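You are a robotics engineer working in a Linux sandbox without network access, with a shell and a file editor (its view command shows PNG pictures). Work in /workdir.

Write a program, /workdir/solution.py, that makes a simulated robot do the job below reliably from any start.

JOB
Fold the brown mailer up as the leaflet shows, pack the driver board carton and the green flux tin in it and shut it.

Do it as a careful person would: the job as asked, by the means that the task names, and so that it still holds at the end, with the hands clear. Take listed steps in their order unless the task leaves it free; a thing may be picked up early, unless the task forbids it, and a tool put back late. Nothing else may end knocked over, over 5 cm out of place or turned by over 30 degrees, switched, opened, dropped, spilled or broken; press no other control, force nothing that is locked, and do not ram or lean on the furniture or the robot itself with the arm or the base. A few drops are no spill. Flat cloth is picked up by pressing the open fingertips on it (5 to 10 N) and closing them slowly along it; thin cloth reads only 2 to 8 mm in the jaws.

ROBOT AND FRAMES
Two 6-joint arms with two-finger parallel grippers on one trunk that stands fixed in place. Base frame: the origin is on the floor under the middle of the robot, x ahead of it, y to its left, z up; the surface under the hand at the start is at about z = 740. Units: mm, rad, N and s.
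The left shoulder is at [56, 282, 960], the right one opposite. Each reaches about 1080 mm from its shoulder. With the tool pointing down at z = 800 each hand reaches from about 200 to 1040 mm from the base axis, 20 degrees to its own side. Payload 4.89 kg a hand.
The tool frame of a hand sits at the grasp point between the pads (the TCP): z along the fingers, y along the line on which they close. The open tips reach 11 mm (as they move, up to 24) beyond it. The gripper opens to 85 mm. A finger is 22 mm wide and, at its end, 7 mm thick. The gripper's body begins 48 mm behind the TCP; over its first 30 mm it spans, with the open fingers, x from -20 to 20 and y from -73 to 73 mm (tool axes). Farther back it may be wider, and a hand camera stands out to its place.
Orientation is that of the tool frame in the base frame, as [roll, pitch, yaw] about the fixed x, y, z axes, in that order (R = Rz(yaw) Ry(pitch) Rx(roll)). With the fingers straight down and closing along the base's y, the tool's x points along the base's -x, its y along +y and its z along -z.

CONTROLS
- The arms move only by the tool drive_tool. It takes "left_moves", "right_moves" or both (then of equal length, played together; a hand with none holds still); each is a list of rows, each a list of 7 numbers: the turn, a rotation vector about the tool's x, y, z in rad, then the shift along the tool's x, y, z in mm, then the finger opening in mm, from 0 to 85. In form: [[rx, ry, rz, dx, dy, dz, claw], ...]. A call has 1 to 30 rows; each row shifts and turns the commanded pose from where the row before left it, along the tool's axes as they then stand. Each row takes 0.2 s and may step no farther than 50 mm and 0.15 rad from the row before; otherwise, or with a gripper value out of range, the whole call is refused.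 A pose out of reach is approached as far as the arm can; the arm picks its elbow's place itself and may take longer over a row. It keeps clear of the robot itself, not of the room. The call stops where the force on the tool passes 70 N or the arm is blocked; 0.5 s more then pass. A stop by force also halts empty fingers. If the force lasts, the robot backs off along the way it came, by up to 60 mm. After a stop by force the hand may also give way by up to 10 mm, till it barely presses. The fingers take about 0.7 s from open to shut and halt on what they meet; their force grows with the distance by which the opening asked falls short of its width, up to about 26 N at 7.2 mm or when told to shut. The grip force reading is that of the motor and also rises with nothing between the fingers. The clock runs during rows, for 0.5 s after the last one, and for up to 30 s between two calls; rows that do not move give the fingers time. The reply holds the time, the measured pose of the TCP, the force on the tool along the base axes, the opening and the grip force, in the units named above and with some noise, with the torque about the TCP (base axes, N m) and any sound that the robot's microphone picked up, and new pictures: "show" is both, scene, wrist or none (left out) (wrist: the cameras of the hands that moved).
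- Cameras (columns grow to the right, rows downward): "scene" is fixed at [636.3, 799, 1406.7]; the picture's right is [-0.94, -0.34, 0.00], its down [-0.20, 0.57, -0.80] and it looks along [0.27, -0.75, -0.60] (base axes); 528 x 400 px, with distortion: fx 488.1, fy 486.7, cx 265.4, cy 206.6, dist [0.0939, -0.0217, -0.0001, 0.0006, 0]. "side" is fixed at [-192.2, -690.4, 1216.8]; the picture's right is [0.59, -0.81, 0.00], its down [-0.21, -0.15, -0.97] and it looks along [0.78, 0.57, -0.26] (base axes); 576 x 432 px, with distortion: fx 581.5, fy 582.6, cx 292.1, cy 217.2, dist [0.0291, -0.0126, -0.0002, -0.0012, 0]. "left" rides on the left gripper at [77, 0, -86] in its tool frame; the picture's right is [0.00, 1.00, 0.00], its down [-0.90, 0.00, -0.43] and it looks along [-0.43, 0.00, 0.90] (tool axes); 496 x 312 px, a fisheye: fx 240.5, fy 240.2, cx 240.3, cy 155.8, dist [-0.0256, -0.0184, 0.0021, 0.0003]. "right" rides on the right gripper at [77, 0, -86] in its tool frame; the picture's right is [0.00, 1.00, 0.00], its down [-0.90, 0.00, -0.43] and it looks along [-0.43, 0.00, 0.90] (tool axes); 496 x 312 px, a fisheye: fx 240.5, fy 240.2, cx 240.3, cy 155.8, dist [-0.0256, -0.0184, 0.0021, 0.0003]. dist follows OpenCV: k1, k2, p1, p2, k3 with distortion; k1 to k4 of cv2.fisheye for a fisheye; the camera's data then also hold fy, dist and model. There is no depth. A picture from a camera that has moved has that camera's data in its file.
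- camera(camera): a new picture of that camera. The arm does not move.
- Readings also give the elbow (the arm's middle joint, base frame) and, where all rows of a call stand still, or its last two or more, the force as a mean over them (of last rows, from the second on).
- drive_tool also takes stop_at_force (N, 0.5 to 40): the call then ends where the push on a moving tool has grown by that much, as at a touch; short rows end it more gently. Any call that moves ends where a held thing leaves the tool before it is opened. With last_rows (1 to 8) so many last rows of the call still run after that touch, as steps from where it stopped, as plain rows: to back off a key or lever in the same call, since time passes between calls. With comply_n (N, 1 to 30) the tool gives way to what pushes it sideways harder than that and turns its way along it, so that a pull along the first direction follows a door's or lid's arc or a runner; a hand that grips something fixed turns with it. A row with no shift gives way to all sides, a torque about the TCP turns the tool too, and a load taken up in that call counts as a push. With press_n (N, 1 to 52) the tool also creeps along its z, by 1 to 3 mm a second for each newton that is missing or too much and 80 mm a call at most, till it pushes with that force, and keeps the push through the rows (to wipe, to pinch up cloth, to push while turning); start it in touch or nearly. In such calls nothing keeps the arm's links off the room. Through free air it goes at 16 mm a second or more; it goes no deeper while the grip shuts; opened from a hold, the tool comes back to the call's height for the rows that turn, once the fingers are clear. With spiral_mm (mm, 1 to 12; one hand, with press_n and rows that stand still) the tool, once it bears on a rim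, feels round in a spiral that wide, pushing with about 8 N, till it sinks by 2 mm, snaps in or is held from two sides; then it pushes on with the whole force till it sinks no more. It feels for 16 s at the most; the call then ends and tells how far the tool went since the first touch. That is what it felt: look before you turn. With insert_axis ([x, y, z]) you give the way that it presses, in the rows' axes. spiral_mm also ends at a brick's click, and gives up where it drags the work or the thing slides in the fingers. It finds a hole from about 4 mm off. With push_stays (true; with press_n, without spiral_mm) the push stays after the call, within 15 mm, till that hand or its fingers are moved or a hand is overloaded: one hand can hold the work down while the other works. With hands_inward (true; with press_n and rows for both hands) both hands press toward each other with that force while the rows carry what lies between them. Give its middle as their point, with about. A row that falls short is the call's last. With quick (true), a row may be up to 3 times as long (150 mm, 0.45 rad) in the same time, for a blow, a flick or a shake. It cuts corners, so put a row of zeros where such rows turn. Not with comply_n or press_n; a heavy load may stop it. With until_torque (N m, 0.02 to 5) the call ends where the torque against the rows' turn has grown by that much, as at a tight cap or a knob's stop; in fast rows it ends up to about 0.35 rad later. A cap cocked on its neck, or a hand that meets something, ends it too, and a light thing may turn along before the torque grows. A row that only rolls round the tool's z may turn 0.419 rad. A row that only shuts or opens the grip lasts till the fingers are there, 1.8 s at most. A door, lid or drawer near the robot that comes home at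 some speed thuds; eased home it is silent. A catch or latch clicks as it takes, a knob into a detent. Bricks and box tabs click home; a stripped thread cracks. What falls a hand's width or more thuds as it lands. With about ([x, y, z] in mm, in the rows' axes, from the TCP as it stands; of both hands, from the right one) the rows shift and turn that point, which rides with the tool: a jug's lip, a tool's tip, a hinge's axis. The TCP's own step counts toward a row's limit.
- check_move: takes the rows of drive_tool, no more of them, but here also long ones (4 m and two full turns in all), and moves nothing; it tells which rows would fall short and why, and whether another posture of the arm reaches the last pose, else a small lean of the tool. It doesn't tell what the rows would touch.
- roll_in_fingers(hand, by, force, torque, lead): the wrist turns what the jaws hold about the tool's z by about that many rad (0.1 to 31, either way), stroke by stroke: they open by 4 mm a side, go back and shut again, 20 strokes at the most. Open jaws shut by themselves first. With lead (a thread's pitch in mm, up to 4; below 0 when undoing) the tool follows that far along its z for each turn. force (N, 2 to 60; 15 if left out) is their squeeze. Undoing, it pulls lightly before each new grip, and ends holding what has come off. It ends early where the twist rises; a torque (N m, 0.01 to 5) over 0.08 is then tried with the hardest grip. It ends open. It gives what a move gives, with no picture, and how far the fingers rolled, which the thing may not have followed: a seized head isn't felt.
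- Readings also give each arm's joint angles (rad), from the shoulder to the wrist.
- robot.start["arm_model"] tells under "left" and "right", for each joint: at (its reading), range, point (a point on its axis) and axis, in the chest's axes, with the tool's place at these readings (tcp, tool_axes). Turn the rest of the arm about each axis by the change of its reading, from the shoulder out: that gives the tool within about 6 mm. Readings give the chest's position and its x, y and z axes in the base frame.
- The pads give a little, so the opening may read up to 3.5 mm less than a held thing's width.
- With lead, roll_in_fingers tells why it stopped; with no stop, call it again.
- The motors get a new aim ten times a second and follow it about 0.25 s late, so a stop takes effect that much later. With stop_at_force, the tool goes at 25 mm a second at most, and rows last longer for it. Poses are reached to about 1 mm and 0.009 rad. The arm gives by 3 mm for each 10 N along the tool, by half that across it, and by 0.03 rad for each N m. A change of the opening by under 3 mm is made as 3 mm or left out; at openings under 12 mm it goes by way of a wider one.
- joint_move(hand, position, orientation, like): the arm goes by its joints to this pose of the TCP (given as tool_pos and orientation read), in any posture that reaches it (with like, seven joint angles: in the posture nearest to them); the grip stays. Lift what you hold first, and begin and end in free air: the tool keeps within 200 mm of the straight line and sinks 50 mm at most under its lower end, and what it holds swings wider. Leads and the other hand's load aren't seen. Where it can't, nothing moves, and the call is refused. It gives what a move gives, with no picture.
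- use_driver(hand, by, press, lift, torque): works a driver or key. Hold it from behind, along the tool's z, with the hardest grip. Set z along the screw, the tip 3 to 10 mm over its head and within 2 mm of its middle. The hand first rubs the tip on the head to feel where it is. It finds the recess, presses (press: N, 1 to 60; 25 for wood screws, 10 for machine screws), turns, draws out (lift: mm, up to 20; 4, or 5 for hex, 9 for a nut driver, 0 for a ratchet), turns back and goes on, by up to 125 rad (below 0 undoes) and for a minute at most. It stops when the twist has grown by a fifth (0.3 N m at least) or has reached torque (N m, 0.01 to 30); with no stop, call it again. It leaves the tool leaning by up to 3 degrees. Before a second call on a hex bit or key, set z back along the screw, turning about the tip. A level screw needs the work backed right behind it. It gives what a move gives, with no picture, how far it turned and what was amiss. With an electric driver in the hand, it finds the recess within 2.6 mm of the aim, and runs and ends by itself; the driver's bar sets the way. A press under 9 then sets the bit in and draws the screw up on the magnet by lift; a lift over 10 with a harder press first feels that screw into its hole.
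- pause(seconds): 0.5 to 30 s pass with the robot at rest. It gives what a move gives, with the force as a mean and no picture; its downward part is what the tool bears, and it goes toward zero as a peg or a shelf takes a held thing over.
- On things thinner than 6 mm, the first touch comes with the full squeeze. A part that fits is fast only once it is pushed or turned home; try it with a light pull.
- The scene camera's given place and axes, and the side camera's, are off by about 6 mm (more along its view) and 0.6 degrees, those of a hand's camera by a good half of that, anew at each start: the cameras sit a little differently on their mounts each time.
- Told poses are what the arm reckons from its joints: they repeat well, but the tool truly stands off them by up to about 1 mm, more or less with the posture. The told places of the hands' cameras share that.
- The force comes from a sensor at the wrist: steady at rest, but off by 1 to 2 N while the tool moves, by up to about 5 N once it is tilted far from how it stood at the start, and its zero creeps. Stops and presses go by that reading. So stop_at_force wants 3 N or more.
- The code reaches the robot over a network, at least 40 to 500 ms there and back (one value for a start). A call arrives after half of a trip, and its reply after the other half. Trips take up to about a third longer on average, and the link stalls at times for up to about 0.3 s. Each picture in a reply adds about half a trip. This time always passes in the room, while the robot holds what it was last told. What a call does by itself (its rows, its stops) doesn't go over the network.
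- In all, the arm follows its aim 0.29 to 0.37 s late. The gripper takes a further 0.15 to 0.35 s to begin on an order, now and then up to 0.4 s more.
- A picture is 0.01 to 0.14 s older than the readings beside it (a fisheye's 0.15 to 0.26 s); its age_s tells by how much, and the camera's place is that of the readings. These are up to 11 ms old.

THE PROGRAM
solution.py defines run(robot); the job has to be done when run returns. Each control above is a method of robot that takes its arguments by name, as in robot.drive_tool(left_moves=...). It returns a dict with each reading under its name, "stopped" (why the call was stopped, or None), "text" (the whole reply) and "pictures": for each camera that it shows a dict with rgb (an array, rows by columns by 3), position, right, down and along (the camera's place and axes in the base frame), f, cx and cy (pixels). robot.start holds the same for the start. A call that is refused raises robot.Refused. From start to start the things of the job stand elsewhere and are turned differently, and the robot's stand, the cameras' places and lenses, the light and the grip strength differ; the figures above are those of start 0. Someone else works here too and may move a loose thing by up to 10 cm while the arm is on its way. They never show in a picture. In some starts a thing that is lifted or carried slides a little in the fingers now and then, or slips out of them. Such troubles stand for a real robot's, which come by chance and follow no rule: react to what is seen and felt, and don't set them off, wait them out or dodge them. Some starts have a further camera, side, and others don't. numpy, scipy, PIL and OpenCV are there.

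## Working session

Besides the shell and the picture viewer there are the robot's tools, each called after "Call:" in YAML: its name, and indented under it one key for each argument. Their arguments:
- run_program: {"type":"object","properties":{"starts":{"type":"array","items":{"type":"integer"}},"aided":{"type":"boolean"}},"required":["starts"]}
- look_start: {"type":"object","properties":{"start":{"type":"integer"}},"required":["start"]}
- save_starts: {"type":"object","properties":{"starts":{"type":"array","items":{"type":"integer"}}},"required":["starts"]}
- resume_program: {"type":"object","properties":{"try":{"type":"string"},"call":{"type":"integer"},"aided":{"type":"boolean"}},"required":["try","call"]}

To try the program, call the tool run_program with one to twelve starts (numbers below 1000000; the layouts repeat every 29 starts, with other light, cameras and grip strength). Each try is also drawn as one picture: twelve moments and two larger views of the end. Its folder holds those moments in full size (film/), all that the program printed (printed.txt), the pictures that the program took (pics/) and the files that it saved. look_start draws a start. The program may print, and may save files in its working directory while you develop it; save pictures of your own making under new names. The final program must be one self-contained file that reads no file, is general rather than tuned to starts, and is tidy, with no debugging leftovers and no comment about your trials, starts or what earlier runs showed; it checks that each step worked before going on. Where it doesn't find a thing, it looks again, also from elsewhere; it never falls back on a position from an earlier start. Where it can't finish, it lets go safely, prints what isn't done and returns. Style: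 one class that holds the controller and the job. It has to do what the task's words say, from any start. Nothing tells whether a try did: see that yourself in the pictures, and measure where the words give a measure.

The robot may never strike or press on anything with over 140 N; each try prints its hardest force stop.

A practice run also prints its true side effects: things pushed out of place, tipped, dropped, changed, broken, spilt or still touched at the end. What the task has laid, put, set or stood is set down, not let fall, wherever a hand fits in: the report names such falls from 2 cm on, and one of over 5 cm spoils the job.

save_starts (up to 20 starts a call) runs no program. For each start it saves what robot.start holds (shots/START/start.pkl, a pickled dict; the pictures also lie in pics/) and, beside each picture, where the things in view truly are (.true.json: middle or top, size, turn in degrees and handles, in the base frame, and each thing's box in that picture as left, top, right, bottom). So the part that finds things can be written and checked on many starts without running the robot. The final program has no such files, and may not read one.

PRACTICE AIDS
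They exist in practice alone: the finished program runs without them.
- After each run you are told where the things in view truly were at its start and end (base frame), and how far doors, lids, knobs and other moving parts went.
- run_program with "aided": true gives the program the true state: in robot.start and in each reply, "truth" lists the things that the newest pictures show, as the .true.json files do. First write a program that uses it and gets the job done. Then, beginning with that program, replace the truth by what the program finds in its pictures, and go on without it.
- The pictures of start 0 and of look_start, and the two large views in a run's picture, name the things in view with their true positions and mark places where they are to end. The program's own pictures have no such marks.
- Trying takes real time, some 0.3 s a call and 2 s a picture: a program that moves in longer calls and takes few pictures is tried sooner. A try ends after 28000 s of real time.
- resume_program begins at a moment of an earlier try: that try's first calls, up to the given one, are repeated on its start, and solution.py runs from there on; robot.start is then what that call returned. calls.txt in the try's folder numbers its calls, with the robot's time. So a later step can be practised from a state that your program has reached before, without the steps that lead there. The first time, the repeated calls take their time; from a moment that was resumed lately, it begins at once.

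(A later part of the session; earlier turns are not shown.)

```bash
cd /workdir && cat go.sh && wc -l solution.py tmp/final.py tmp/final_v1.py && tail -60 solution.py
```

```text
# usage: go.sh 'override=True,last=5' [run_dir stage]
cd /workdir; cat src/[a-e]_*.py > tmp/final.py; cat tmp/final.py dev/wrap.py > solution.py
echo "CFG.update($1)" >> solution.py
if [ -n "$2" ]; then python3 - "$2" "$3" <<'P'
import sys,pickle,zlib,base64
b=open(f'runs/{sys.argv[1]}/snap{sys.argv[2]}.pkl','rb').read()
open('solution.py','a').write(f"CFG.update(first={sys.argv[2]},snap={base64.b64encode(zlib.compress(b))!r})\n"); print('resume at call',pickle.loads(b)['n'])
P
fi
python3 -c "import ast;ast.parse(open('solution.py').read())"; date +%T
  1336 solution.py
  1232 tmp/final.py
  1229 tmp/final_v1.py
  3797 total
            o = s.reading; t = f"  {s.robot.n} {o['clock']:.0f}s {f.f_code.co_name}:{f.f_lineno}"; Q = s.box_axes(); v = lambda x: '(' + ' '.join(f'{c:.0f}' for c in x) + ')'
            for h in SIDE:
                p, R = s.measured(h); t += ' ' + h[0].upper()
                if h in paths: t += v((p + R[:, 2] * tip_length(min(85, s.gap(h))) - s.point(0, 0, 0)) @ Q) + f'g{s.gap(h):.0f}'
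                t += 'F' + v(vec(*o[h + '_ft_force']) @ Q)
            s.out(t, s.tline(), o.get('heard') or '', ('STOP ' + o['stopped'][11:110]) if o['stopped'] else '')
    def picture(s, hand):
        v = super().picture(hand); f = sys._getframe(1); names = []
        while f: names.append(f.f_code.co_name); f = f.f_back
        s.rec.append(dict(tag=s.stage, by=names[:5], cam=hand, n=s.robot.n, state=dict(s.state), edge=s.edge, tint=dict(s.table_tint), parts=dict(s.parts), true=s.true(),
                          pic={k: v[k] for k in v if k not in ('card', 'table', 'white', 'green', 'blue', 'known', 'tinge')},
                          o={k: x for k, x in s.reading.items() if k.startswith(('left', 'right'))}))
        return v
    def fit_mailer(s, views, free):
        r = s.share = super().fit_mailer(views, free)
        if s.stage in ('clear_the_way', 'place_blank'): s.out(f'# fit {len(views)} share {r:.2f} at', vec(s.state['x'], s.state['y'], s.state['yaw']), s.tline())
        return r
    def find_edge(s, views):
        r = super().find_edge(views); s.out('# edge', r, s.edge and round(s.edge, 1)); return r
    def find_item(s, name, *a, **kw):
        r = super().find_item(name, *a, **kw); t = s.parts.get(name)
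        s.out('# item', name[-6:], r and (r[0], r[1]), t and ('true', t['centre'], t['yaw'], t['tilt'], 'inbox', (vec(*t['centre']) - s.point(0, 0, 0)) @ s.box_axes())); return r
    def choose_grip(s, *a):
        r = super().choose_grip(*a); s.out('# grip', r[0], round(r[1]), r[2]); return r
    def fit_folds(s, view, creases):
        r = super().fit_folds(view, creases)
        s.out(f'# look {r} {s.share:.2f}', {SHORT(c): round(s.state[c]) for c in creases}, f"E={s.state['x']-s.edge:.0f}", s.tline())
        if CFG['override']:
            t = s.true(); s.state.update({k: t[k] for k in (*creases, 'x', 'y', 'yaw') if k in t})
        return r
    def clear_hands(s):
        s.out('# FAILED', repr(sys.exc_info()[1])[:200])
        if CFG.get('once'): raise Quit
        super().clear_hands()
    def attempt(s, step, *a):
        s.stage = step.__name__ + ''.join('_' + x.split()[-1] for x in a); s.i += 1
        s.out(f'## {s.i} {s.stage} call {s.robot.n} {s.reading["clock"]:.0f}s')
        keep = {k: getattr(s, k) for k in ('aim', 'off_aim', 'holder', 'taken', 'at_edge', 'state', 'table_tint', 'edge', 'items', 'parts', 'reading')}
        keep['reading'] = {k: x for k, x in s.reading.items() if k not in ('pictures', 'truth')}
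        pickle.dump(dict(vars=keep, start=s.start0, n=s.robot.n), open(f'snap{s.i}.pkl', 'wb'))
        try: return super().attempt(step, *a)
        finally: pickle.dump(s.rec, open('rec.pkl', 'wb'))
    def steps(s):
        s.i = CFG['first'] - 1
        return super().steps()[CFG['first']:CFG['last'] + 1]
def run(robot):
    j = Dev(robot)
    try: exp(j) if CFG.get('exp') else j.run()
    except Quit: pass
    except Exception: j.out(traceback.format_exc()); raise
    j.out('## end', f'{j.reading["clock"]:.0f}s', {SHORT(k): round(v) for k, v in j.true().items()})
CFG.update(tol=3,exp=1,last=4)
CFG.update(first=2,snap=b'eJzNWgl0FPUZ39wHV0RECtgOXkQl6x7ZZBewuwoySpQqoAUkhkkyyeyy2V1mZ3OBvnCEJDBIlOHxvCiUWsWqj4cXCLL7kFJoaxvUPoviExUrApZDsFgP+j9nZ2dmA0Ffn/vysjP/7/t//+/7fedM0pa9+o9WC/o8oBTL2Y2cGFXgVRbnb0AX2UG+TlLkoaFYQ6TFWlUTFnlrQywo+TlR5FoUuX+VyNeEQ1FJjNVIyipFzkGcipwXqsUsq5QKS7syIaNa6VCmKsUVGRVZ7YpQIOfUSi0RHm7JrHMrXZ2YmiVnjFemTJky+Rz4oF8VFkmp7powzLcoZ7IwqcOHtJ0j+I5cfXJDP67bpwCykC/0g6cIA9QzKrKWKsJlXRNuK/YPHXf5Z8fjV+9dL5VvlMav+eWMop5TL8Z/+8V7h+2jpe3Y/BPe+UOH/D46ccn4FZjuLd67ZFnJLnE83Q/PYX334PM7gKGiv16QFJOj29HBwxBj20K8weJPoK+IfF6Fl+y99bR05N/xsiN7tm2asT7+ZkneP7+v6vHO/vQBeO8ldO/zc/PROvlW+fJWLT/8+TtfIIUrgKYxOS9cV1cFPbpSkXOFcLCWF5Upco7EzeVD4CKPk6r42npe6ZRzohIn8cjzGc2KkCvnRmu4ICcCNwmXTcjfd9j/8hNcu09ZCrSWM1oUwQ2XVxQNnDltukCWs1q4JkLYt8Nxp0u8N4EJOXXBcFhUWAv5yIV1YjgkMU1cMKhZLajmaubqF7OC/lrNbXZdkIto7gfCMGWwOJ7TnjEAUZDIVEIBIjT5Q/WaxUFoMRyTeFGvARYEFxkpHDHs8YdCxj2DUIyY6jUQk0wUK8QUnWZFeNVUNSLLRDeyy0w5IafCspT4aZA0SFo7+mgc+QkQMijBPXHz2UJPho8SMinhHy3rzu5+YKBKyKKEdx8ae5XrlT+rorIpYeKJx3aPnLfOSwk5lHB94/KCyQcfJTtGJbVq2fzW4FfXfKwSVK0mP7JrxOnTh7yUoGp1bWV9v7b9eQlKULXKfOmD4jceO6CKUrV64P2ZC3Z1vaESVK0Wdq6wvrhvDSbE5EKJqw7yVZI/JMHsEHKMGZwJbgaDYlaaLGbCULNSlv/2o7tfP5Ao2oYqwShzSSsA3xXFHa8H72C2Q76YnI1yFGsH/Dfr0AeLScbl+CW+ARfuS2tFfyPwdXWYE2uZGk6UwiGTGpWJa1QRioSepaRGzUwgjdzQDL+7dzMm5A/OwLuQDksVeWC9yPMhpi4Ya2YATuc7tVkmp5YncKVaCmDOiQCNsSX9q8VwU4hp4PxBUK5QLwpxDbyiI8i5NXxIEnmlUilmfe1zkEjWJ7SRiw4buuDl7Ki/lXDV+whxNr3ItxAuVLzYxL1tpM5I/qAEGhgoVeGwVAWSq6oVy+hg6AFuvDVmjj0Mli1p3PIakrT0BJaUmKHqjK3ghe2IYRpdv81CLuxEXWEHmyAdSYhXWISETrVnqGq5/lDUX8tTbbQIMoQkZ8HSgVGkByZRdKdoxCXI+j1tSUUIZjFDIOBDDeGBrZf3EOvLqHE662+nOqgXWuuHWC7E+tpYVMJBBBShd0SBDoEoEPTpNsp5YNwBhTMKUUG8SyhvROXtwbzYk2Q1EZ1DycUa8rJOetJBSr5LQ+5qJmTOotvNg16NIo/1dXajJbkfcGCVXr30Ei7k/HaqfQP1LoGGkLcQcvU6g3oFQT8frQpHwDjBejEiMA50TVmTwyNSIlDHl5rSi6g2SVBpSucJXKg2yEMA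MCu1S1qnY+XknIZwI+AESMbEEPjO5pr9CDnWe4KgZbHoLgDuEX9jWCLSNxGh83r0imSFwk3a0SIqxCQMB9pJMiMpN5Yy+uCwvDwFEg2ZxOkigr9PMOCQ3jbVJIORqbYtXpdWeN9tMwxR2MCRRp9reIiVagGPHtQpInxL7RO+P4/bAhbQmlLFiUU6cYFMwMO2kS2BLLrDxB7d5AetOSwPN1qjcghHUg+PGWw5rtpy8jy2CF/qZNEopNknnGG9Wx+Fn8eEr3p3iWYMxEaYuETDozejyWDGsUpd222x6Vi4H2BqI6M/70xyek1rqnHkxeF3RYqtBiYaf6TC+6606A43VBvKmijWs3L6WI1fUKzSo29p08nDsUq39BqrhicOs9zT89AKkyDnTtcbFLgKHZlaZKfo1bw4s9WyOst38Wbrn4Cw1SNMrE4mqc7hE/Xm/DAnTlIxLNZaQ1O1dyfiUamJa2aikr9mrrZzGmip3XLFHCwtUU+d2UlGN+0API4qp17c3Ua4+j4Ad91F9dY9a2MnmBRKlYP4oJNqEY3oQ0ATeB0HCdHY3S+qN3TSljDvoE5eHwJvSHUwxjORcNAfFcADO1MdDKf4KzAVbE7jouQQecLoInUcnkgvJlsu2kWdCaqv8TVC+upo0p1pdE9VVadd6KKShSDhm9lm6oG2C/GA5nURNmVoiilJKg026nbDI6LeBlV1gzEaGwgAWnEpCU+3XEj50mWOWfkypE4+OXW66hGz1DlMiD9Sze4cRsTMMnfcBRmNXulhS4tSawRYJ+Yto83hx3FW59l04voScMkXh5q6bFLmgB2YLTX/lyXI2aLhOUI/YiynOEv68fWCHmi8a7fcfbT951vSDP0quPP0aFzMA43mrWX68FUhof6lDzW/9ukdoglfFYapeq6LC99l64iY2eZhQLf0FgYxOU/kuVoaBXlRUHcjfK0yBdRjvllSZnRmWSw1sBuMZcodVlchDAlQnMPBqkg4Opa5r7zUaXWMYewel9UGvmylbmtZJeYKi34QL5zkD4cAY4nTane6xzAlNqvNDXaA21LCCH/CYg0PuGzWMsTiRL/dhKGB50JMksWOiKWYx06Pawg3gOMQg801hqFsNgc9BRjJi1X1XGQs43ZZHXi1XuSiEXo84MargbAfDJVcqB5EMT7SUQZFutxO+AUttdqcdvjlcpaiL1c5OtNB1eGD1eEmsNfhAXYAc92laJvTDoCqxGGmxdHl8liBoBK7x2MFkjw2D7Qes6UC6bC6y+3wLIfLjWC0uSijBkhguQvqBUEA2lGOFCQBwVYKJZU5EZddPVHFEgLswDhjND3qWRo4IW54NQVOu1tdNwBqc6GT7S4PAdQBjoe/y+CX3ep0YKQ9dnogBdTuKEfKlNrcVg9E1G2DiKJahY6JMqBPhpsYjoEpxXDVYAJgJIFnINyjo0wrE64DcmAAQtMc1nKPkxzSJwEOq6cMuKoECaosrBH4qARmqKifOMpmxcgB4zzAux7KwjUjDO6zQ4qN/Kocg1BBgZW6QFcrK0GVRKmogBLC4JI2ICUfSZv0oNlc8xaku7oOfni5SJ+YaEeiYPhvdjTueYmNv/Tdl6/cuv4vrK/g57Dm/oInB9DAwoX5Eyf6sPG36cXn+HGAx0/omijDG8jTAht/vx3JZeO7Wj9iXxgyn5f7aXIXM28kzMldCmUepEtkAMQ9d/wVfN4klmnCT1P3LzHkND4pwex6/KlPprPej58+/uTmkoHa90wPfv3+lT2fst6zyyesXph7Dbj4vPkdgI66i5c1eY6BF8cgXVhfMxHjU2TSiQamJjzmXzgfw5cQvkL+YX1yiDjqEkPm4y25//nb/qEdN7DensWDQ2tW3MX68t8tvCmy4V31iBRXxQ9Sg05SMM/SHlqkrwh4x4kNUODvWO+h4jM7V86+jo2fgui3fsTL/bXFAXPvIK05rjrrVaROoSpf662kRwzVArjSQYiDjSUD++sPT30yDdjPenfNGvlcvn100l++DHjmTfNYX/bJjd98FlzOes/ckNn/9tfuZ72vVuyG7gWhpqkjGM2q3Rj3RMtDxAGruwk61r7VEyyvAITMnJu72ETujKLqO986xcs39rGsYDl52wMg/q4CiYkFAuemVheMx16CeZsKw4pzKKJAbCZLDX2v3svT5HnesaaQDXw8nCLgX9xFKc0MsSlTnSHUDqttfU4PrJROZzkeIewe2K/SjBCwZKOKiG7sZhOEtqoaRwMD8QfMBbAt2shMY1crtccGByKr24PmgnLcOAGfbjBwuWD7KrU7YTezw/nAYzYXlDlQt3PYHXA08pS7ks3cBB3SpW1kwLKbTAY6DHQN35RqgMik2dvS93p7Kerl9rJSFSO304mg8rhUkBCfsdm7SbN34vGp3APV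+n/2WrVomfXatv2k18boo83KA7S+pum1pEaoeZQooA3FpNca007NSmPr7I35x22d8W2kFMeX4N6sKQvfg770qw/HgQvUCG5ivV8Tk+kuk9ZZ8SVuhb6WfQTQ1RvISGHeOrtxq00EVpGNDy0glqZpnRRmNj4HlOaTG78F5ZoCb9Y6ewPT2Ah74zZphCr2Zo1QBT9tI9wJDfjmM9AIybyWRP+7aWhCYL3nYF+++1gSfbrLrBHOySKTiPqXj9Xq5PJT7jxyASc2AD/U8kHN//nBq0yOTCjbnlkUeOboJDbe/vdn31y7+JA2Uhvqm/LWzgIXN+8ZFeSmAqxGnbPedvhpsOvhR2pHOJbzco4IgOepJYm87V2nC4ubYYtGF0jD+H87/MfGHOIB6JO2H542rshcb7TqXf/hVvfjUwFiuf8avLj7lv1YwqnQhGdbtr3A+i4dBGfxvXz60xL54YkPX9fZDUY/fAH/sB6BMaL+BX0K9Uqrz0QF39StJMfmPYezqE/kO64ls1LLXsLX2q0ht24gCbngdkIWcY3E5PkPkt1SHblIIbe9R1ZjlxIxfhv1tfpqyDwq6DsTDOi2R8Ze96eWp1nv8Z4FS14+sPt8MZVCPs9uLyXHzcl0Nck3vOzjoyMnlGAyuVFXtfGcGw36a3HmdOEPL2dJNeQ/Wozo3JnAO+UCVB+1Wae+Q4pfT8/RqpFcVd+zpZCH6zYl8eVj9L9GQaIFviYvl7w7fTVP3j/ZDYrSuaN5k5uu0BalKVvXN37wPCxK18ZBroBEY7pLDg4YAXaN3bfimi96+MA3WM5POMsC2ZmqimqKJcxTbCJ5Mk7MewW7rE/kqmOku7UQPl9rKVrB5AeJ9xONuSQeIj/T5NAC0ksTwXvNyAu7ieYBcuGr2UQcGxiQtNCYIt6UBNvpfGLgjg/Bc+Lx5+b137z6SN8SrPfdXkqOm5LV1aSYqTnbMzaEbsRkcmMWuoGh2EKaXIFhmeTd6MKVBDUVlhvJpsDwJComSZVy9HmSqhfNYuApKiOkVDAx6/8AJ2gYJA==')
def exp(s):
    def shove(d):
        hub = s.point(0, 0, 0)[:2]; s.stroke({LEFT: [hub - d * 0.2, hub + d * 1.2]}); s.move(LEFT, s.resting(LEFT))
    shove(vec(60, -45)); s.i = 1
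    s.attempt(s.raise_back_wall); s.attempt(s.crease_back_wall)
    hub = s.point(0, -35, 0)[:2]; s.stroke({LEFT: [hub, hub + vec(80, 40)]}); s.move(LEFT, s.resting(LEFT))
    s.attempt(s.fold_front_wall); s.attempt(s.pull_to_edge)
```

Call:
resume_program:
  try: "050_start3"
  call: 32
  aided: true

```text
start 3: the program ran to its end; ended at 367 s after 103 calls; force stops 0; side effects: none; picture: runs/052_start3/film.png
truly, at the start (base frame, mm): brown mailer middle [785.0, 204.0, 741.0], turned -89.0 degrees; driver board carton middle [734.0, -98.0, 748.0], turned -85.0 degrees; brown mailer inside top [789.0, 204.0, 743.0], turned -89.0 degrees; green flux tin middle [921.0, -22.0, 748.0], turned -5.0 degrees; duster middle [749.0, -226.0, 757.0], its own corners [[815.0, -136.0, 741.0], [849.0, -231.0, 746.0], [680.0, -238.0, 749.0], [695.0, -149.0, 741.0]], 25% lying open; brown mailer left front ear middle [699.0, 318.0, 741.0], turned to -0.0 degrees (shut 90.0, open 0.0); brown mailer front wall middle [699.0, 204.0, 741.0], turned to 0.0 degrees (shut 90.0, open 0.0); brown mailer left outer wall middle [783.0, 327.0, 741.0], turned to -0.0 degrees (shut 90.0, open 0.0); brown mailer left wall top middle [783.0, 359.0, 741.0], turned to 0.0 degrees (shut 90.0, open 0.0); brown mailer left inner wall middle [783.0, 391.0, 741.0], turned to 0.0 degrees (shut 90.0, open 0.0); brown mailer right inner wall middle [787.0, 18.0, 741.0], turned to 0.0 degrees (shut 90.0, open 0.0); brown mailer right front ear middle [702.0, 89.0, 741.0], turned to -0.0 degrees (shut 90.0, open 0.0); brown mailer right wall top middle [786.0, 50.0, 741.0], turned to 0.0 degrees (shut 90.0, open 0.0); green wax stick middle [940.0, -190.0, 775.0], turned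 -90.0 degrees; brown mailer left back ear middle [868.0, 320.0, 741.0], turned to 0.0 degrees (shut 90.0, open 0.0); blue polishing block middle [940.0, -260.0, 766.0], turned -90.0 degrees
truly, at the end (base frame, mm): brown mailer middle [663.0, 186.0, 741.0], turned -90.0 degrees; driver board carton middle [738.0, -110.0, 748.0], turned -88.0 degrees; brown mailer inside top [667.0, 186.0, 743.0], turned -90.0 degrees; green flux tin middle [921.0, -22.0, 748.0], turned -5.0 degrees; brown mailer right front ear middle [596.0, 73.0, 769.0], turned to -19.2 degrees (shut 90.0, open 0.0); brown mailer right lid wing middle [733.0, 83.0, 855.0], turned to 0.0 degrees (shut 90.0, open 0.0); brown mailer tuck flap middle [742.0, 186.0, 933.0], turned to 1.2 degrees (shut 90.0, open 0.0); brown mailer right inner wall middle [662.0, -1.0, 742.0], turned to 0.8 degrees (shut 90.0, open 0.0); brown mailer right wall top middle [662.0, 31.0, 742.0], turned to -0.8 degrees (shut 90.0, open 0.0); brown mailer right outer wall middle [662.0, 64.0, 742.0], turned to 0.1 degrees (shut 90.0, open 0.0); brown mailer right back ear middle [732.0, 73.0, 768.0], turned to -24.2 degrees (shut 90.0, open 0.0); brown mailer lid middle [733.0, 186.0, 854.0], turned to 0.1 degrees (shut 90.0, open 0.0); brown mailer front wall middle [605.0, 186.0, 770.0], turned to 87.4 degrees (shut 90.0, open 0.0); brown mailer left lid wing middle [733.0, 289.0, 855.0], turned to 0.1 degrees (shut 90.0, open 0.0); brown mailer back wall middle [723.0, 186.0, 770.0], turned to 83.0 degrees (shut 90.0, open 0.0); duster middle [749.0, -226.0, 757.0], its own corners [[815.0, -136.0, 741.0], [849.0, -231.0, 746.0], [680.0, -238.0, 749.0], [695.0, -149.0, 741.0]], 25% lying open
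truly, parts that move: brown mailer left front ear turns from 90 (shut) to 0 (open) degrees: -0 at the start, -41.9 to 0.2 on the way, -19.2 at the end; brown mailer front wall turns from 90 (shut) to 0 (open) degrees: 0 at the start, -2.6 to 150.3 on the way, 87.4 at the end; brown mailer left outer wall turns from 90 (shut) to 0 (open) degrees: -0 at the start, -0 to 0.2 on the way, 0.2 at the end; brown mailer left wall top turns from 90 (shut) to 0 (open) degrees: 0 at the start, 0 to 0.1 on the way, 0 at the end; brown mailer left inner wall turns from 90 (shut) to 0 (open) degrees: 0 at the start, 0 to 0 on the way, 0 at the end; brown mailer right inner wall turns from 90 (shut) to 0 (open) degrees: 0 at the start, 0 to 1.4 on the way, 0.8 at the end; brown mailer right front ear turns from 90 (shut) to 0 (open) degrees: -0 at the start, -41.9 to 0.2 on the way, -19.2 at the end; brown mailer right wall top turns from 90 (shut) to 0 (open) degrees: 0 at the start, -1.3 to 0.1 on the way, -0.8 at the end
Trying again, as the back wall has sprung back to -0 degrees.
Trying again, as the front wall has sprung back to 12 degrees.
```

```bash
cd /workdir && cat src/e_job.py
```

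```text
    # ---- the carton and the tin ----

    def clearance(self, views, middle, reach, ignore=None):
        """A function that tells how far points about middle are from other things on the table."""
        top = self.top_view(views, middle, reach, 3)
        flat = top['table'] if self.at_edge else top['table'] + top['card']
        taken = (top['known'] - flat > 0.5) & (top['grid'][..., 0] > self.edge)
        if ignore:
            taken &= np.linalg.norm(top['grid'] - self.items[ignore][0], axis=2) > ITEM_RADIUS[ignore] + 14
        taken = cv2.morphologyEx(taken.astype(np.uint8), cv2.MORPH_OPEN, np.ones((3, 3), np.uint8))
        distance = 3 * np.minimum(cv2.distanceTransform(1 - taken, cv2.DIST_L2, 5), 100)
        return lambda points: sample(distance, (points - top['grid'][0, 0])[None, :, ::-1] / 3)[0]

    @staticmethod
    def grip_pose(name, place, heading, tilt, gap):
        """The pose of a hand round an item, leaning toward heading, as its camera does."""
        axes = rot(Z, heading + 90) @ lean(0, -tilt)
        tip = vec(*place, TABLE_Z + 3 + 11 * cos_sin(tilt)[1])
        return tip - axes[:, 2] * tip_length(ITEM_WIDTH[name]), axes, gap

    def choose_grip(self, name, place, yaw, room):
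        """The best hand, heading and lean within reach; the grip that suits packing comes first."""
        choices = []
        for hand in SIDE:
            homeward = np.degrees(np.arctan2(*(self.shoulder[hand][:2] - place)[::-1]))
            for heading in yaw + np.arange(0, 360, 180 if name == CARTON else 15):
                c, s = cos_sin(heading)
                swing = abs(wrap(heading - homeward))
                for tilt in (PACK_LEAN, 29, 36):
                    tcp, axes, _ = self.grip_pose(name, place, heading, tilt, OPEN)
                    spare = REACH - np.linalg.norm(tcp + 110 * Z - 242 * axes[:, 2] - self.shoulder[hand])
                    low_parts = [(0, -62), (0, -48), (0, 48), (0, 62), *([(125, 0)] if tilt > PACK_LEAN else [])]
                    crowding = max(0, 30 - room(place + vec(*low_parts) @ [[c, s], [-s, c]]).min())
                    cost = 100 * (hand == LEFT) + 3 * tilt + 2 * crowding + swing / 8 + 2 * max(0, 25 - spare)
                    if spare > 0 and swing < 110:
                        choices.append((cost, hand, heading, tilt))
        if not choices:
            raise RuntimeError(f'the {name} is out of reach')
        return min(choices)[1:]

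    def locate(self, name):
        """Looks for an item where it was last, then over the whole table. Returns the views."""
        place = vec(*self.items[name][0], TABLE_Z)
        views = [self.look(RIGHT, vec(min(place[0] - 110, 740), min(place[1] - 50, 0), 1090), place, -X)]
        found = self.find_item(name, views, place, 130)
        for aside in (0, -70, 70):
            if not found:
                views = self.survey(aside)
                found = self.find_item(name, views, (820, 20), 340)
                self.move(LEFT, self.resting(LEFT))
        if not found:
            raise RuntimeError(f'the {name} is not to be seen')
        self.items[name] = found
        return views

    def pick(self, name):
        """Lifts an item off the table. Returns the hand and its lean."""
        views = self.locate(name)
        if name == CARTON and np.linalg.norm(self.items[TIN][0] - self.items[CARTON][0]) < 80:
            self.park(TIN, views)
            views = self.locate(name)
        room = self.clearance(views, self.items[name][0], 220, name)
        hand, heading, tilt = self.choose_grip(name, *self.items[name], room)
        self.move(OTHER[hand], self.resting(OTHER[hand]))
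        place, yaw = self.items[name]
        self.move(hand, shifted(self.grip_pose(name, place, heading, tilt, OPEN), 110 * Z), hold=3)
        found = self.find_item(name, [self.picture(hand)], place, 120)
        self.items[name] = found or self.items[name]
        if not found or np.linalg.norm(found[0] - place) > 25:
            raise RuntimeError(f'the {name} has moved')
        grip = self.grip_pose(name, found[0], heading + wrap(found[1] - yaw, 180), tilt, ITEM_WIDTH[name] + 26)
        self.move(hand, shifted(grip, 60 * Z), shifted(grip, 26 * Z))
        if self.move(hand, grip, step=5, stop_at_force=8):
            raise RuntimeError(f'something is in the way of the {name}')
        self.move(hand, shifted(grip, gap=0), hold=3)
        self.check_grip(hand, name)
        self.taken = hand, shifted(grip, gap=0)
        self.move(hand, shifted(grip, 75 * Z, 0), step=20)
        self.check_grip(hand, name)
        return hand, tilt

    def check_grip(self, hand, name):
        if abs(self.gap(hand) - ITEM_WIDTH[name] + 2) > 6:
            raise RuntimeError(f'the {name} is not in the fingers')

    def set_down(self, hand, pose):
        """Lowers what is held toward a pose until it touches, and lets go."""
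        self.move(hand, shifted(pose, -3 * Z), step=4, stop_at_force=5)
        self.move(hand, shifted(self.aim[hand], gap=min(self.gap(hand) + 13, OPEN)), hold=3)
        self.taken = None

    def put_back(self):
        """Returns what is still in the fingers to where it was taken from."""
        (hand, pose), self.taken = self.taken, None
        if self.gap(hand) > 10:
            rise = max(0, pose[0][2] + 85 - self.aim[hand][0][2])
            self.move(hand, shifted(self.aim[hand], rise * Z), shifted(pose, 85 * Z), shifted(pose, 22 * Z), step=25)
            self.set_down(hand, pose)

    def in_the_way(self, places, radius, margin=0):
        """Which places lie in the flat mailer's way to the table's edge, or in the right arm's."""
        x, y = (np.atleast_2d(places) - (self.edge, FOLD_Y)).T
        turn = wrap(FOLD_YAW - self.state['yaw'])
        hubs = [self.point(0, 20, 0)[:2], self.blank_goal(turn), self.blank_goal(turn), self.blank_goal(0)]
        stations = np.column_stack([hubs, self.state['yaw'] + vec(0, 0, turn, turn)])
        swept = []
        for a, b in zip(stations, stations[1:]):
            for *hub, yaw in np.linspace(a, b, 20):
                middle = hub - 20 * rot(Z, yaw)[:2, 1]
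                swept += panel_rims(dict(self.state, x=middle[0], y=middle[1], yaw=yaw))
        distance, _ = KDTree(np.concatenate(swept)[:, 0, :2]).query(np.atleast_2d(places))
        by_the_arm = [(x < depth + margin) & (y > -width - margin)
                      for depth, width in ((55, 420), (190, 285), (250, 180))]
        return (distance < radius + 15 + margin) | np.any(by_the_arm, axis=0)

    def park(self, name, views):
        """Puts an item on a free spot where the right hand can take it for packing."""
        middle = vec(self.edge + 230, FOLD_Y - 310)
        spots = middle + np.mgrid[-100:91:10, -130:141:10].reshape(2, -1).T
        room = self.clearance(views, middle, 240, name)
        cost = np.linalg.norm(spots - middle, axis=1) + 5 * np.maximum(90 - room(spots), 0)
        spot = spots[np.argmin(cost + 1000 * self.in_the_way(spots, ITEM_RADIUS[name], 15))]
        hand, tilt = self.pick(name)
        homeward = np.degrees(np.arctan2(*(self.shoulder[RIGHT][:2] - spot)[::-1]))
        pose = self.grip_pose(name, spot, homeward if hand == RIGHT else 180, tilt, 0)
        self.move(hand, shifted(pose, 75 * Z), shifted(pose, 22 * Z), step=25)
        self.items[name] = (spot, homeward)
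        self.check_grip(hand, name)
        self.set_down(hand, pose)
        self.move(hand, shifted(self.aim[hand], 130 * Z))

    def clear_the_way(self):
        """Finds the things, and parks those items that are in the way."""
        for _ in range(5):
            views = self.find_things()
            names = [name for name, (place, _) in self.items.items() if self.in_the_way(place, ITEM_RADIUS[name])[0]]
            if not names:
                return
            self.park(names[0], views)
        raise RuntimeError('the way is not clear')

    def contents(self):
        """Looks into the box. Returns the x, in the box frame, of each item that lies in it."""
        view, middle, inside = self.inspect('above'), self.point(0, 0, 0), {}
        self.move(LEFT, self.resting(LEFT))
        for name in ITEM_WIDTH:
            found = self.find_item(name, [view], middle, 40, CARD + ITEM_HEIGHT)
            x, y, _ = vec(*(found[0] - middle[:2]), 0) @ self.box_axes() if found else np.full(3, np.inf)
            if abs(x) < 68 and abs(y) < 38:
                inside[name] = x
        return inside

    def pack(self, name):
        """Sets an item on the free side of the box's floor, tilted so that the hand clears the wall."""
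        inside = self.contents()
        if name in inside:
            return
        views = self.locate(name)
        room = self.clearance(views, self.items[name][0], 220, name)
        if self.choose_grip(name, *self.items[name], room)[::2] != (RIGHT, PACK_LEAN):
            self.park(name, views)
        if self.pick(name) != (RIGHT, PACK_LEAN):
            raise RuntimeError(f'the {name} cannot be taken so that it goes into the box')
        k = 1 if sum(inside.values()) < 0 else -1
        spot, tilt = k * PACK_X, rot(Y, -k * PACK_TILT)

        def over(x, y, z):
            tip = tilt @ vec(0, 0, 3 + 11 * cos_sin(PACK_LEAN)[1])
            low = CARD + ITEM_WIDTH[name] / 2 * cos_sin(PACK_TILT)[1]
            return shifted(self.at(tip + (x, y, low + z), tilt @ lean(0, -PACK_LEAN), ITEM_WIDTH[name]), gap=0)

        self.move(RIGHT, over(180, -50, 80), over(spot, -45, 75), over(spot, -9, 68), step=25)
        self.check_grip(RIGHT, name)
        if self.move(RIGHT, over(spot, -8, 55), over(spot, 0, 25), step=5, stop_at_force=8):
            raise RuntimeError(f'the {name} does not go into the box')
        self.set_down(RIGHT, over(spot, 0, 0))
        way_out = [over(spot, 0, 20), over(spot, -12, 65), over(spot, -50, 110)]
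        self.move(RIGHT, *(shifted(pose, gap=self.aim[RIGHT][2]) for pose in way_out), self.resting(RIGHT))
        if name not in self.contents():
            raise RuntimeError(f'the {name} is not in the box')

    # ---- the flat mailer ----

    def blank_goal(self, turn):
        """Where the flat mailer's middle is to go: a place with room to turn, then the table's edge."""
        return vec(self.edge + 150, FOLD_Y + 25) if abs(turn) > 20 else vec(self.edge + 69, FOLD_Y + 5)

    def slide_blank(self, slack):
        """Drags the flat mailer with the fingertips until its front wall overhangs the table's edge.

        The card slips under the fingers, and follows them by about two thirds.
        """
        follows = 0.65
        for _ in range(12):
            turn = wrap(FOLD_YAW - self.state['yaw'])
            hub = self.point(0, 20, 0)[:2]
            shift = self.blank_goal(turn) - hub
            if np.all(np.abs([turn, *shift]) < slack * vec(0.5, 1, 3)):
                return
            travel = shift / follows
            if np.linalg.norm(shift) > 30:
                shift, travel = vec(shift, travel) * min(1, 130 / np.linalg.norm(shift))
                strokes = {LEFT: [hub + (shift - travel) / 2, hub + (shift + travel) / 2]}
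            else:
                sweep = np.clip(turn / follows, -100, 100)
                travel *= min(1, 20 / (np.linalg.norm(travel) + 0.1))
                strokes = {hand: [hub + travel * (t + 0.3) - k * 110 * vec(*cos_sin(90 + sweep * t))
                                  for t in np.linspace(-0.5, 0.5, int(abs(sweep) / 8) + 2)] for hand, k in SIDE.items()}
            self.stroke(strokes)
            self.find_blank(hub + shift)
        raise RuntimeError('the mailer does not slide into place')

    def stroke(self, strokes):
        """Draws the shut fingertips along lines on the flat mailer, pressed on with about 10 N."""
        def on_card(hand, place, height):
            axes = rot(Z, FOLD_YAW) @ lean(SIDE[hand] * 15, -15)
            tip = vec(*place, TABLE_Z + CARD / 2 + standoff(axes, Z) + height)
            return tip - axes[:, 2] * tip_length(0), axes, 0

        self.drive({hand: [on_card(hand, line[0], z) for z in (60, 8)] for hand, line in strokes.items()}, hold=2)
        unloaded = {hand: self.force(hand)[2] for hand in strokes}
        self.drive({hand: [on_card(hand, line[0], -5)] for hand, line in strokes.items()}, step=5, hold=2)
        height = {hand: -5 + 0.3 * (self.force(hand)[2] - unloaded[hand] - 10) for hand in strokes}
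        self.drive({hand: [on_card(hand, place, height[hand]) for place in line] for hand, line in strokes.items()},
                   step=8, hold=1)
        self.drive({hand: [on_card(hand, line[-1], 50)] for hand, line in strokes.items()})

    def place_blank(self):
        self.find_blank(self.point(0, 20, 0))
        self.slide_blank(slack=12)
        self.calibrate()
        self.slide_blank(slack=3)
        self.at_edge = True

    # ---- folding ----

    def on_back_wall(self, angle, radius=44, x=35, to_x=-18, off=0):
        axes = lean(to_x, np.interp(angle, [90, 125, 160], [30, 14, 0]), 90)
        y, z = on_arc(angle, radius, standoff(axes, vec(0, *on_arc(angle, 0, 1))) + off)
        return self.at((x, 56.5 + y, 1.5 + z), axes)

    def round_the_lid(self):
        """The left hand's way from the back of the upright wall to above the mailer."""
        return [self.on_back_wall(90, off=18), self.on_back_wall(90, 110, off=45),
                self.at((-130, 155, 230), lean(-30, 10, 70)), self.at((-130, 70, 300), lean(-20, 0, 40))]

    def raise_back_wall(self):
        """The right hand tips the lid up over the table's edge; the left gets under it and folds it over."""
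        def under_lid(angle):
            y, z = on_arc(angle, 190, np.interp(angle, [15, 40, 100], [44, 29, 15]))
            return self.at((-58, 56.5 + y, 1.5 + z), slant(180, 55, vec(0, *cos_sin(min(1.2 * angle, 90)))))

        self.slide_blank(slack=8)
        beside, low, on_wall = slant(180, 55, Y), slant(-73, 66, -Z), self.on_back_wall
        self.drive({LEFT: [self.at((-150, 150, 120), lean(-35, 0, 80)), self.at((-105, 243, 70), beside),
                           self.at((-100, 243, 17), beside)],
                    RIGHT: [self.at((110, -120, 150), slant(-60, 35, -Y)), self.at((30, -95, 60), low),
                            self.at((30, -95, 16), low)]})
        self.move(RIGHT, self.at((30, -95, -7), low), step=6)
        self.move(LEFT, self.at((-58, 243, 17), beside), step=15)
        self.move(RIGHT, self.at((30, -95, 25), low), step=14)
        self.pin(RIGHT, 76, -23, low, heights=(28, 0), step=14)
        self.move(LEFT, *map(under_lid, range(20, 91, 7)))
        self.move(LEFT, *map(under_lid, np.linspace(97, 132, 5)),
                  on_wall(130, 150, -30, -28), on_wall(128, 100, 0, -20), on_wall(126), step=25)
        self.move(LEFT, *map(on_wall, np.linspace(131, 150, 5)), hold=5)
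        self.move(LEFT, on_wall(125), on_wall(100, off=5), *self.round_the_lid())
        self.move(RIGHT, shifted(self.aim[RIGHT], 35 * Z))
        self.move(RIGHT, self.at((150, -70, 90), lean(35, -35)), self.resting(RIGHT))
< truncated lines 271-301 >
..., 85), lean(25, -40)), self.resting(RIGHT))
        self.move(LEFT, self.at((-68, 5, 80), axes), self.at((-80, -40, 190), axes))
        self.state.update({'left front ear': -21, 'right front ear': -21})
        self.confirm('above', 14, {'front wall': 88})

    def carry(self, hand, overhang):
        """Slides the held mailer, squarely, until its middle is so far from the table's edge."""
        tcp, axes, gap = self.aim[hand]
        tcp, axes = (tcp - self.point(0, 0, 0)) @ self.box_axes(), self.box_axes().T @ axes
        self.state.update(x=self.edge + overhang, y=FOLD_Y - 5, yaw=FOLD_YAW)
        self.move(hand, (self.point(*tcp), self.box_axes() @ axes, gap), step=12)

    def pull_to_edge(self, slack=5):
        """Draws the mailer by its front wall to where the side walls overhang the table's edge."""
        for _ in range(3):
            off = [self.state['x'] - self.edge - 26, self.state['y'] - FOLD_Y, wrap(self.state['yaw'] - FOLD_YAW)]
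            if np.all(np.abs(off) < slack * vec(1, 7, 0.7)):
                return
            self.let_go()
            axes, clear = lean(-15, 0, -90), self.at((-60, -40, 130), lean(-25, -4, -30), 50)
            self.move(LEFT, clear, self.at((-30, -60, 90), axes, 50), self.at((-30, -60, 30), axes, 50))
            self.move(LEFT, self.at((-30, -57, 30), axes), hold=3)
            self.carry(LEFT, 26)
            self.move(LEFT, shifted(self.aim[LEFT], gap=30), hold=3)
            self.move(LEFT, self.at((-30, -57, 90), axes, 30), shifted(clear, gap=30))
            self.inspect('above')
        raise RuntimeError('the mailer does not come to the edge of the table')

    def fold_ears(self, hand):
        """Folds in the front and back ear on one side, well past square, as they spring back."""
        k = SIDE[hand]
        self.steady(OTHER[hand])
        for end in (-1, 1):
            def on_ear(angle, off=0, radius=38, z=16):
                axes = lean(k * 50, end * np.interp(angle, [0, 90], [15, 0]))
                normal = vec(*on_arc(angle, 0, 1), 0) * (k, -end, 0)
                x, y = on_arc(angle, radius, standoff(axes, normal) + off)
                return self.at((k * (90 + x), end * (58 - y), z), axes)

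            self.move(hand, on_ear(-45, 10, 85, 70), on_ear(-45, 10, 75), on_ear(-45, 8))
            self.move(hand, *map(on_ear, np.linspace(-35, 156, 16)), hold=10)
            self.move(hand, *map(on_ear, np.linspace(137, 60, 5)), on_ear(60, 25, 38, 30), on_ear(60, 60, 38, 70))
        self.move(hand, self.resting(hand))
        self.confirm(hand, 40, {f'{hand} front ear': 84, f'{hand} back ear': 84})
        self.move(hand, self.resting(hand))

    def square_walls(self, hand):
        """Nudges the front and back wall upright; leaning out, their ears would prop the side wall up."""
        k = SIDE[hand]
        for end in (-1, 1):
            def outside(x, off, z=42):
                axes = lean(k * 48, end * 22)
                return self.at((k * x, end * (56.5 + standoff(axes, end * Y) + off), z), axes)

            self.move(hand, outside(160, 25, 110), outside(74, 20), outside(74, 8))
            self.move(hand, outside(74, -4), outside(74, -4), outside(74, 6), step=3)
            self.move(hand, outside(74, 20), outside(160, 25, 110))

    def on_side_wall(self, hand, x, z, outward=5, y=-20):
        k = SIDE[hand]
        return self.at((k * x, y, z), lean(k * outward, -3, k * 90))

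    def roll_side_wall(self, hand):
        """Lifts a flat side wall by its overhanging corner, rolls it over the ears and rubs its tabs home."""
        k, on_wall = SIDE[hand], partial(self.on_side_wall, hand)

        def under(angle, off=0, radius=106):
            axes = lean(k * np.interp(angle, [0, 45, 95], [58, 55, 30]), -5, k * np.interp(angle, [35, 95], [0, 90]))
            nx, nz = on_arc(angle, 0, 1)
            x, z = on_arc(angle, radius, standoff(axes, vec(k * nx, 0, nz)) + off + np.interp(angle, [0, 40], [9, 0]))
            y = np.interp(angle, [15, 45], [self.edge - 21 - self.point(k * (93 + radius), 0, 0)[0], -38])
            return self.at((k * (93 + x), y, 1.5 + z), axes)

        def over(angle):
            outward = np.interp(angle, [0, 90, 140], [30, 15, 0])
            nx, nz = on_arc(90 + angle, 0, 1)
            x, z = on_arc(90 + angle, np.interp(angle, [0, 60, 120], [48, 44, 53]),
                          standoff(lean(outward, -3, 90), vec(nx, 0, nz)))
            return on_wall(np.interp(angle, [0, 90, 180], [93, 89, 86.1]) + x, 59.7 + z, outward,
                           np.interp(angle, [0, 120], [-36, -20]))

        beside = under(0, 5, 146)
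        self.move(hand, shifted(beside, 90 * Z), beside)
        self.move(hand, under(0, 5), *map(under, np.linspace(0, 90, 12)), step=20)
        self.move(hand, *map(over, np.linspace(10, 135, 12)),
                  on_wall(47, 18, -14, -12), on_wall(55, 10, -14, -8), step=15)
        if not self.stands(OTHER[hand]):
            self.press(OTHER[hand], 45)
        self.move(hand, on_wall(76, 16, -14, -8), step=4)
        self.press(hand, 22, (k, 0, 0.2), hold=8)
        self.press(hand, 20, k * X, hold=8, wipe=-10 * Z)
        self.move(hand, on_wall(40, 25, -14, -8))

    def pinch_side_wall(self, hand):
        """Takes a side wall that has sprung half open between the fingers, and folds it down again."""
        k = SIDE[hand]

        def astride(outside, tilt, gap):
            """The outer finger's tip at outside (x, z), and the wrist tilted outward."""
            c, s = cos_sin(tilt)
            x, z = vec(*outside) + gap / 2 * vec(-c, s)
            return self.at((k * x, -10, z), lean(k * tilt, -5), gap)

        def lifting(angle):
            return astride(vec(93, 1.5) + on_arc(angle, 35, CARD / 2), np.interp(angle, [40, 90], [62, 38]),
                           np.interp(angle, [60, 90], [OPEN, 68]))

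        def curling(angle):
            c, s = cos_sin(angle)
            outside = vec(94, np.interp(angle, [0, 45, 85], [36, 30, 22]))
            span = vec(86 - 42 * c - 1.5 * s, 59.7 - 42 * s + 1.5 * c + 7 * c) - outside
            return astride(outside, max(0, np.degrees(np.arctan2(span[1], -span[0]))), np.linalg.norm(span))

        self.move(hand, astride((195, 110), 62, OPEN), astride((195, 16), 62, OPEN))
        self.move(hand, *map(lifting, np.linspace(26, 90, 11)), step=12)
        self.move(hand, *map(curling, np.linspace(0, 80, 12)), astride((94.5, 26), 0, 10), step=6)
        self.move(hand, shifted(self.aim[hand], gap=0), hold=3)
        self.move(hand, shifted(self.aim[hand], -12 * Z), step=2, hold=2)
        self.move(hand, shifted(self.aim[hand], gap=40), hold=3)
        self.move(hand, shifted(self.aim[hand], 70 * Z))

    def fold_side_wall(self, hand):
        """Folds a double side wall and presses on its top until the tabs click home."""
        self.pull_to_edge(slack=8)
        k, on_wall = SIDE[hand], partial(self.on_side_wall, hand)
        creases = [f'{hand} {name}' for name in ('outer wall', 'wall top', 'inner wall')]
        fold = self.pinch_side_wall if self.state[creases[2]] > 25 else self.roll_side_wall
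        self.steady(OTHER[hand])
        if not self.stands(OTHER[hand]):
            self.square_walls(hand)
        self.state.update(zip(creases, (39, 32, 53)))
        fold(hand)
        self.move(hand, on_wall(55, 75, y=-8), on_wall(80, 72, y=-6), on_wall(80, 64, y=-6), step=20)
        self.press(hand, 28, hold=8)
        self.move(hand, on_wall(80, 105, y=-6))
        self.move(hand, self.at((k * 130, -30, 140), lean(k * 20, -5, k * 45)), self.resting(hand))
        if 'click' not in self.heard:
            raise RuntimeError(f'the tabs of the {hand} wall did not click home')
        self.heard = ''
        self.state.update(zip(creases, (90, 93, 87)))
        self.state.update(dict.fromkeys(['front wall', 'back wall', f'{hand} front ear', f'{hand} back ear'], 89))
        if not self.stands(OTHER[hand]):
            self.let_go()
        self.inspect('above')

    def fold_flap(self):
        """Pinches the tuck flap from the side and creases it, the lid leaning back a little."""
        self.steady(RIGHT)
        upright = lean(-45, 0, 90)

        def on_flap(angle, gap=0, out=0):
            lid = rot(X, -np.interp(angle, [40, 105], [0, 13]))
            flap = lid @ rot(X, angle)
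            tip = vec(0, 57.5, 59.5) + 109.5 * lid[:, 2] + flap @ (vec(-48, 0, 24) - upright[:, 2] * out)
            return shifted(self.at(tip, flap @ upright), gap=gap)

        self.move(LEFT, self.at((-150, -20, 230), lean(-35, 0), 40), on_flap(0, 40, 70), on_flap(0, 40))
        self.move(LEFT, on_flap(0), hold=3)
        self.move(LEFT, *map(on_flap, np.linspace(7, 105, 15)), hold=10)
        self.move(LEFT, *map(on_flap, np.linspace(98, 60, 7)), on_flap(58, 24), hold=3)
        self.move(LEFT, on_flap(58, 24, 70), self.at((-150, -50, 260), lean(-30, -10, 30)))
        self.confirm('above', 20, {'flap': 56})

    def fold_wing(self, hand):
        k = SIDE[hand]
        self.steady(OTHER[hand])

        def on_wing(angle, off=0, radius=32, z=87):
            axes = lean(k * np.interp(angle, [90, 170], [55, 35]), np.interp(angle, [0, 90, 170], [15, -10, -42]))
            normal = vec(*on_arc(angle, 0, 1), 0) * (k, -1, 0)
            x, y = on_arc(angle, radius, standoff(axes, normal) + off)
            return self.at((k * (82 + x), 58 - y, z), axes)

        self.move(hand, self.resting(hand), on_wing(40, 30, 110, 170), on_wing(0, 15, 85), on_wing(0, 10))
        self.move(hand, *map(on_wing, np.linspace(0, 168, 17)), on_wing(168, -8), hold=15)
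        self.move(hand, *map(on_wing, np.linspace(158, 80, 7)), on_wing(80, 50), self.resting(hand))
        self.confirm(hand, 25, {f'{hand} wing': 98})
        self.move(hand, self.resting(hand))

    def push_onto_table(self):
        self.steady(LEFT)
        self.carry(LEFT, 100)
        self.withdraw(LEFT)

    def shut_lid(self):
        """The left hand's two fingers curl the flap, lower the lid and tuck it in; the right holds the box."""
        def fingers(front, back):
            span = back - front
            slope = np.degrees(np.arctan2(span[2], span[1]))
            return self.at((front + back) / 2, lean(0, -slope, -90), np.linalg.norm(span))

        def astride(rise, curl=120, slack=0):
            """One finger on the flap and one on the lid, which rises at an angle from its crease."""
            (c, s), (flap_c, flap_s) = cos_sin(rise), cos_sin(rise - curl)
            crease, normal = vec(0, 57, 59.5), vec(0, s, c)
            front = crease + vec(0, -109.5 * c - 35 * flap_c + 1.5 * flap_s + np.clip(37 * flap_s, 0, 7.5),
                                 109.5 * s + 35 * flap_s + 1.5 * flap_c)
            toward = vec(0, *cos_sin(np.interp(rise, [22, 60, 90], [26, 8, 0])))
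            return fingers(front, front + toward * (1.5 + slack - (front - crease) @ normal) / (toward @ normal))

        ledge = lean(25, 0, 90)
        self.move(RIGHT, self.at((170, -20, 130), lean(35, -10, 30)), self.at((125, -20, 120), ledge),
                  self.at((99, 0, 75), ledge), self.at((99, 0, 62), ledge))
        self.press(RIGHT, 25)
        rise, tucked = 90 - self.state['lid'], fingers(vec(0, -56, 72), vec(0, -15, 84))
        start = astride(rise, 45, 12) if rise > 20 else shifted(tucked, 30 * Z)
        self.move(LEFT, self.at((-60, -40, 270), lean(-15, 0, -60), start[2]), shifted(start, 30 * Z), start)
        if rise > 20:
            unloaded = self.force(LEFT)
            self.move(LEFT, *(astride(rise, curl, np.interp(curl, [45, 90, 120], [12, 8, 1]))
                              for curl in np.linspace(52, 120, 10)))
            self.move(LEFT, *(astride(angle) for angle in np.r_[86:49:-4, 47:31:-3, 30:19:-2] if angle < rise),
                      step=5, hold=2)
            if np.linalg.norm(self.force(LEFT) - unloaded) > 10:
                raise RuntimeError('the flap has caught on the front wall')
        self.move(LEFT, tucked, fingers(vec(0, -68, 66), vec(0, -19, 74)),
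                  fingers(vec(0, -74, 45), vec(0, -25, 53)), step=4, hold=10)
        self.move(LEFT, fingers(vec(0, -74, 68), vec(0, -25, 76)), fingers(vec(0, -90, 108), vec(0, -41, 116)), step=6)
        self.withdraw(RIGHT)
        self.move(LEFT, self.resting(LEFT))
        self.confirm('level', 6, {'lid': 90, 'flap': 90})
        self.move(LEFT, self.resting(LEFT))

    # ---- the job ----

    def clear_hands(self):
        """Puts back what is carried and takes both hands away."""
        if self.taken:
            with suppress(RuntimeError, self.robot.Refused):
                self.put_back()
        for hand in sorted(SIDE, key=lambda hand: hand == self.holder):
            with suppress(RuntimeError, self.robot.Refused):
                self.withdraw(hand)

    def attempt(self, step, *arguments):
        """Does a step; after a mishap it clears the hands, looks at the mailer and does it again."""
        for tries in range(1, TRIES + 1):
            try:
                if tries > 1 and self.at_edge:
                    self.inspect('above', *LOOSE_CREASES)
                    self.move(LEFT, self.resting(LEFT))
                return step(*arguments)
            except (RuntimeError, self.robot.Refused) as trouble:
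                self.clear_hands()
                if tries == TRIES:
                    raise
                print(f'Trying again, as {trouble}.')

    def steps(self):
        return [
            ('clear the way', self.clear_the_way),
            ('bring the mailer to the edge of the table', self.place_blank),
            ('raise the back wall', self.raise_back_wall),
            ('crease the back wall', self.crease_back_wall),
            ('fold the front wall', self.fold_front_wall),
            ('let the side walls overhang', self.pull_to_edge),
            ('fold the right ears', self.fold_ears, RIGHT),
            ('fold the right wall', self.fold_side_wall, RIGHT),
            ('fold the left ears', self.fold_ears, LEFT),
            ('fold the left wall', self.fold_side_wall, LEFT),
            ('fold the tuck flap', self.fold_flap),
            ('fold the left wing', self.fold_wing, LEFT),
            ('fold the right wing', self.fold_wing, RIGHT),
            ('push the box onto the table', self.push_onto_table),
            (f'pack the {CARTON}', self.pack, CARTON),
            (f'pack the {TIN}', self.pack, TIN),
            ('shut the lid', self.shut_lid)]

    def run(self):
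        steps = self.steps()
        while steps:
            try:
                self.attempt(*steps[0][1:])
            except (RuntimeError, self.robot.Refused) as trouble:
                print(f'Stopped, as {trouble}. Not done: {", ".join(step[0] for step in steps)}.')
                return
            steps.pop(0)
        print('The mailer is folded, packed and shut.')


def run(robot):
    MailerJob(robot).run()
```

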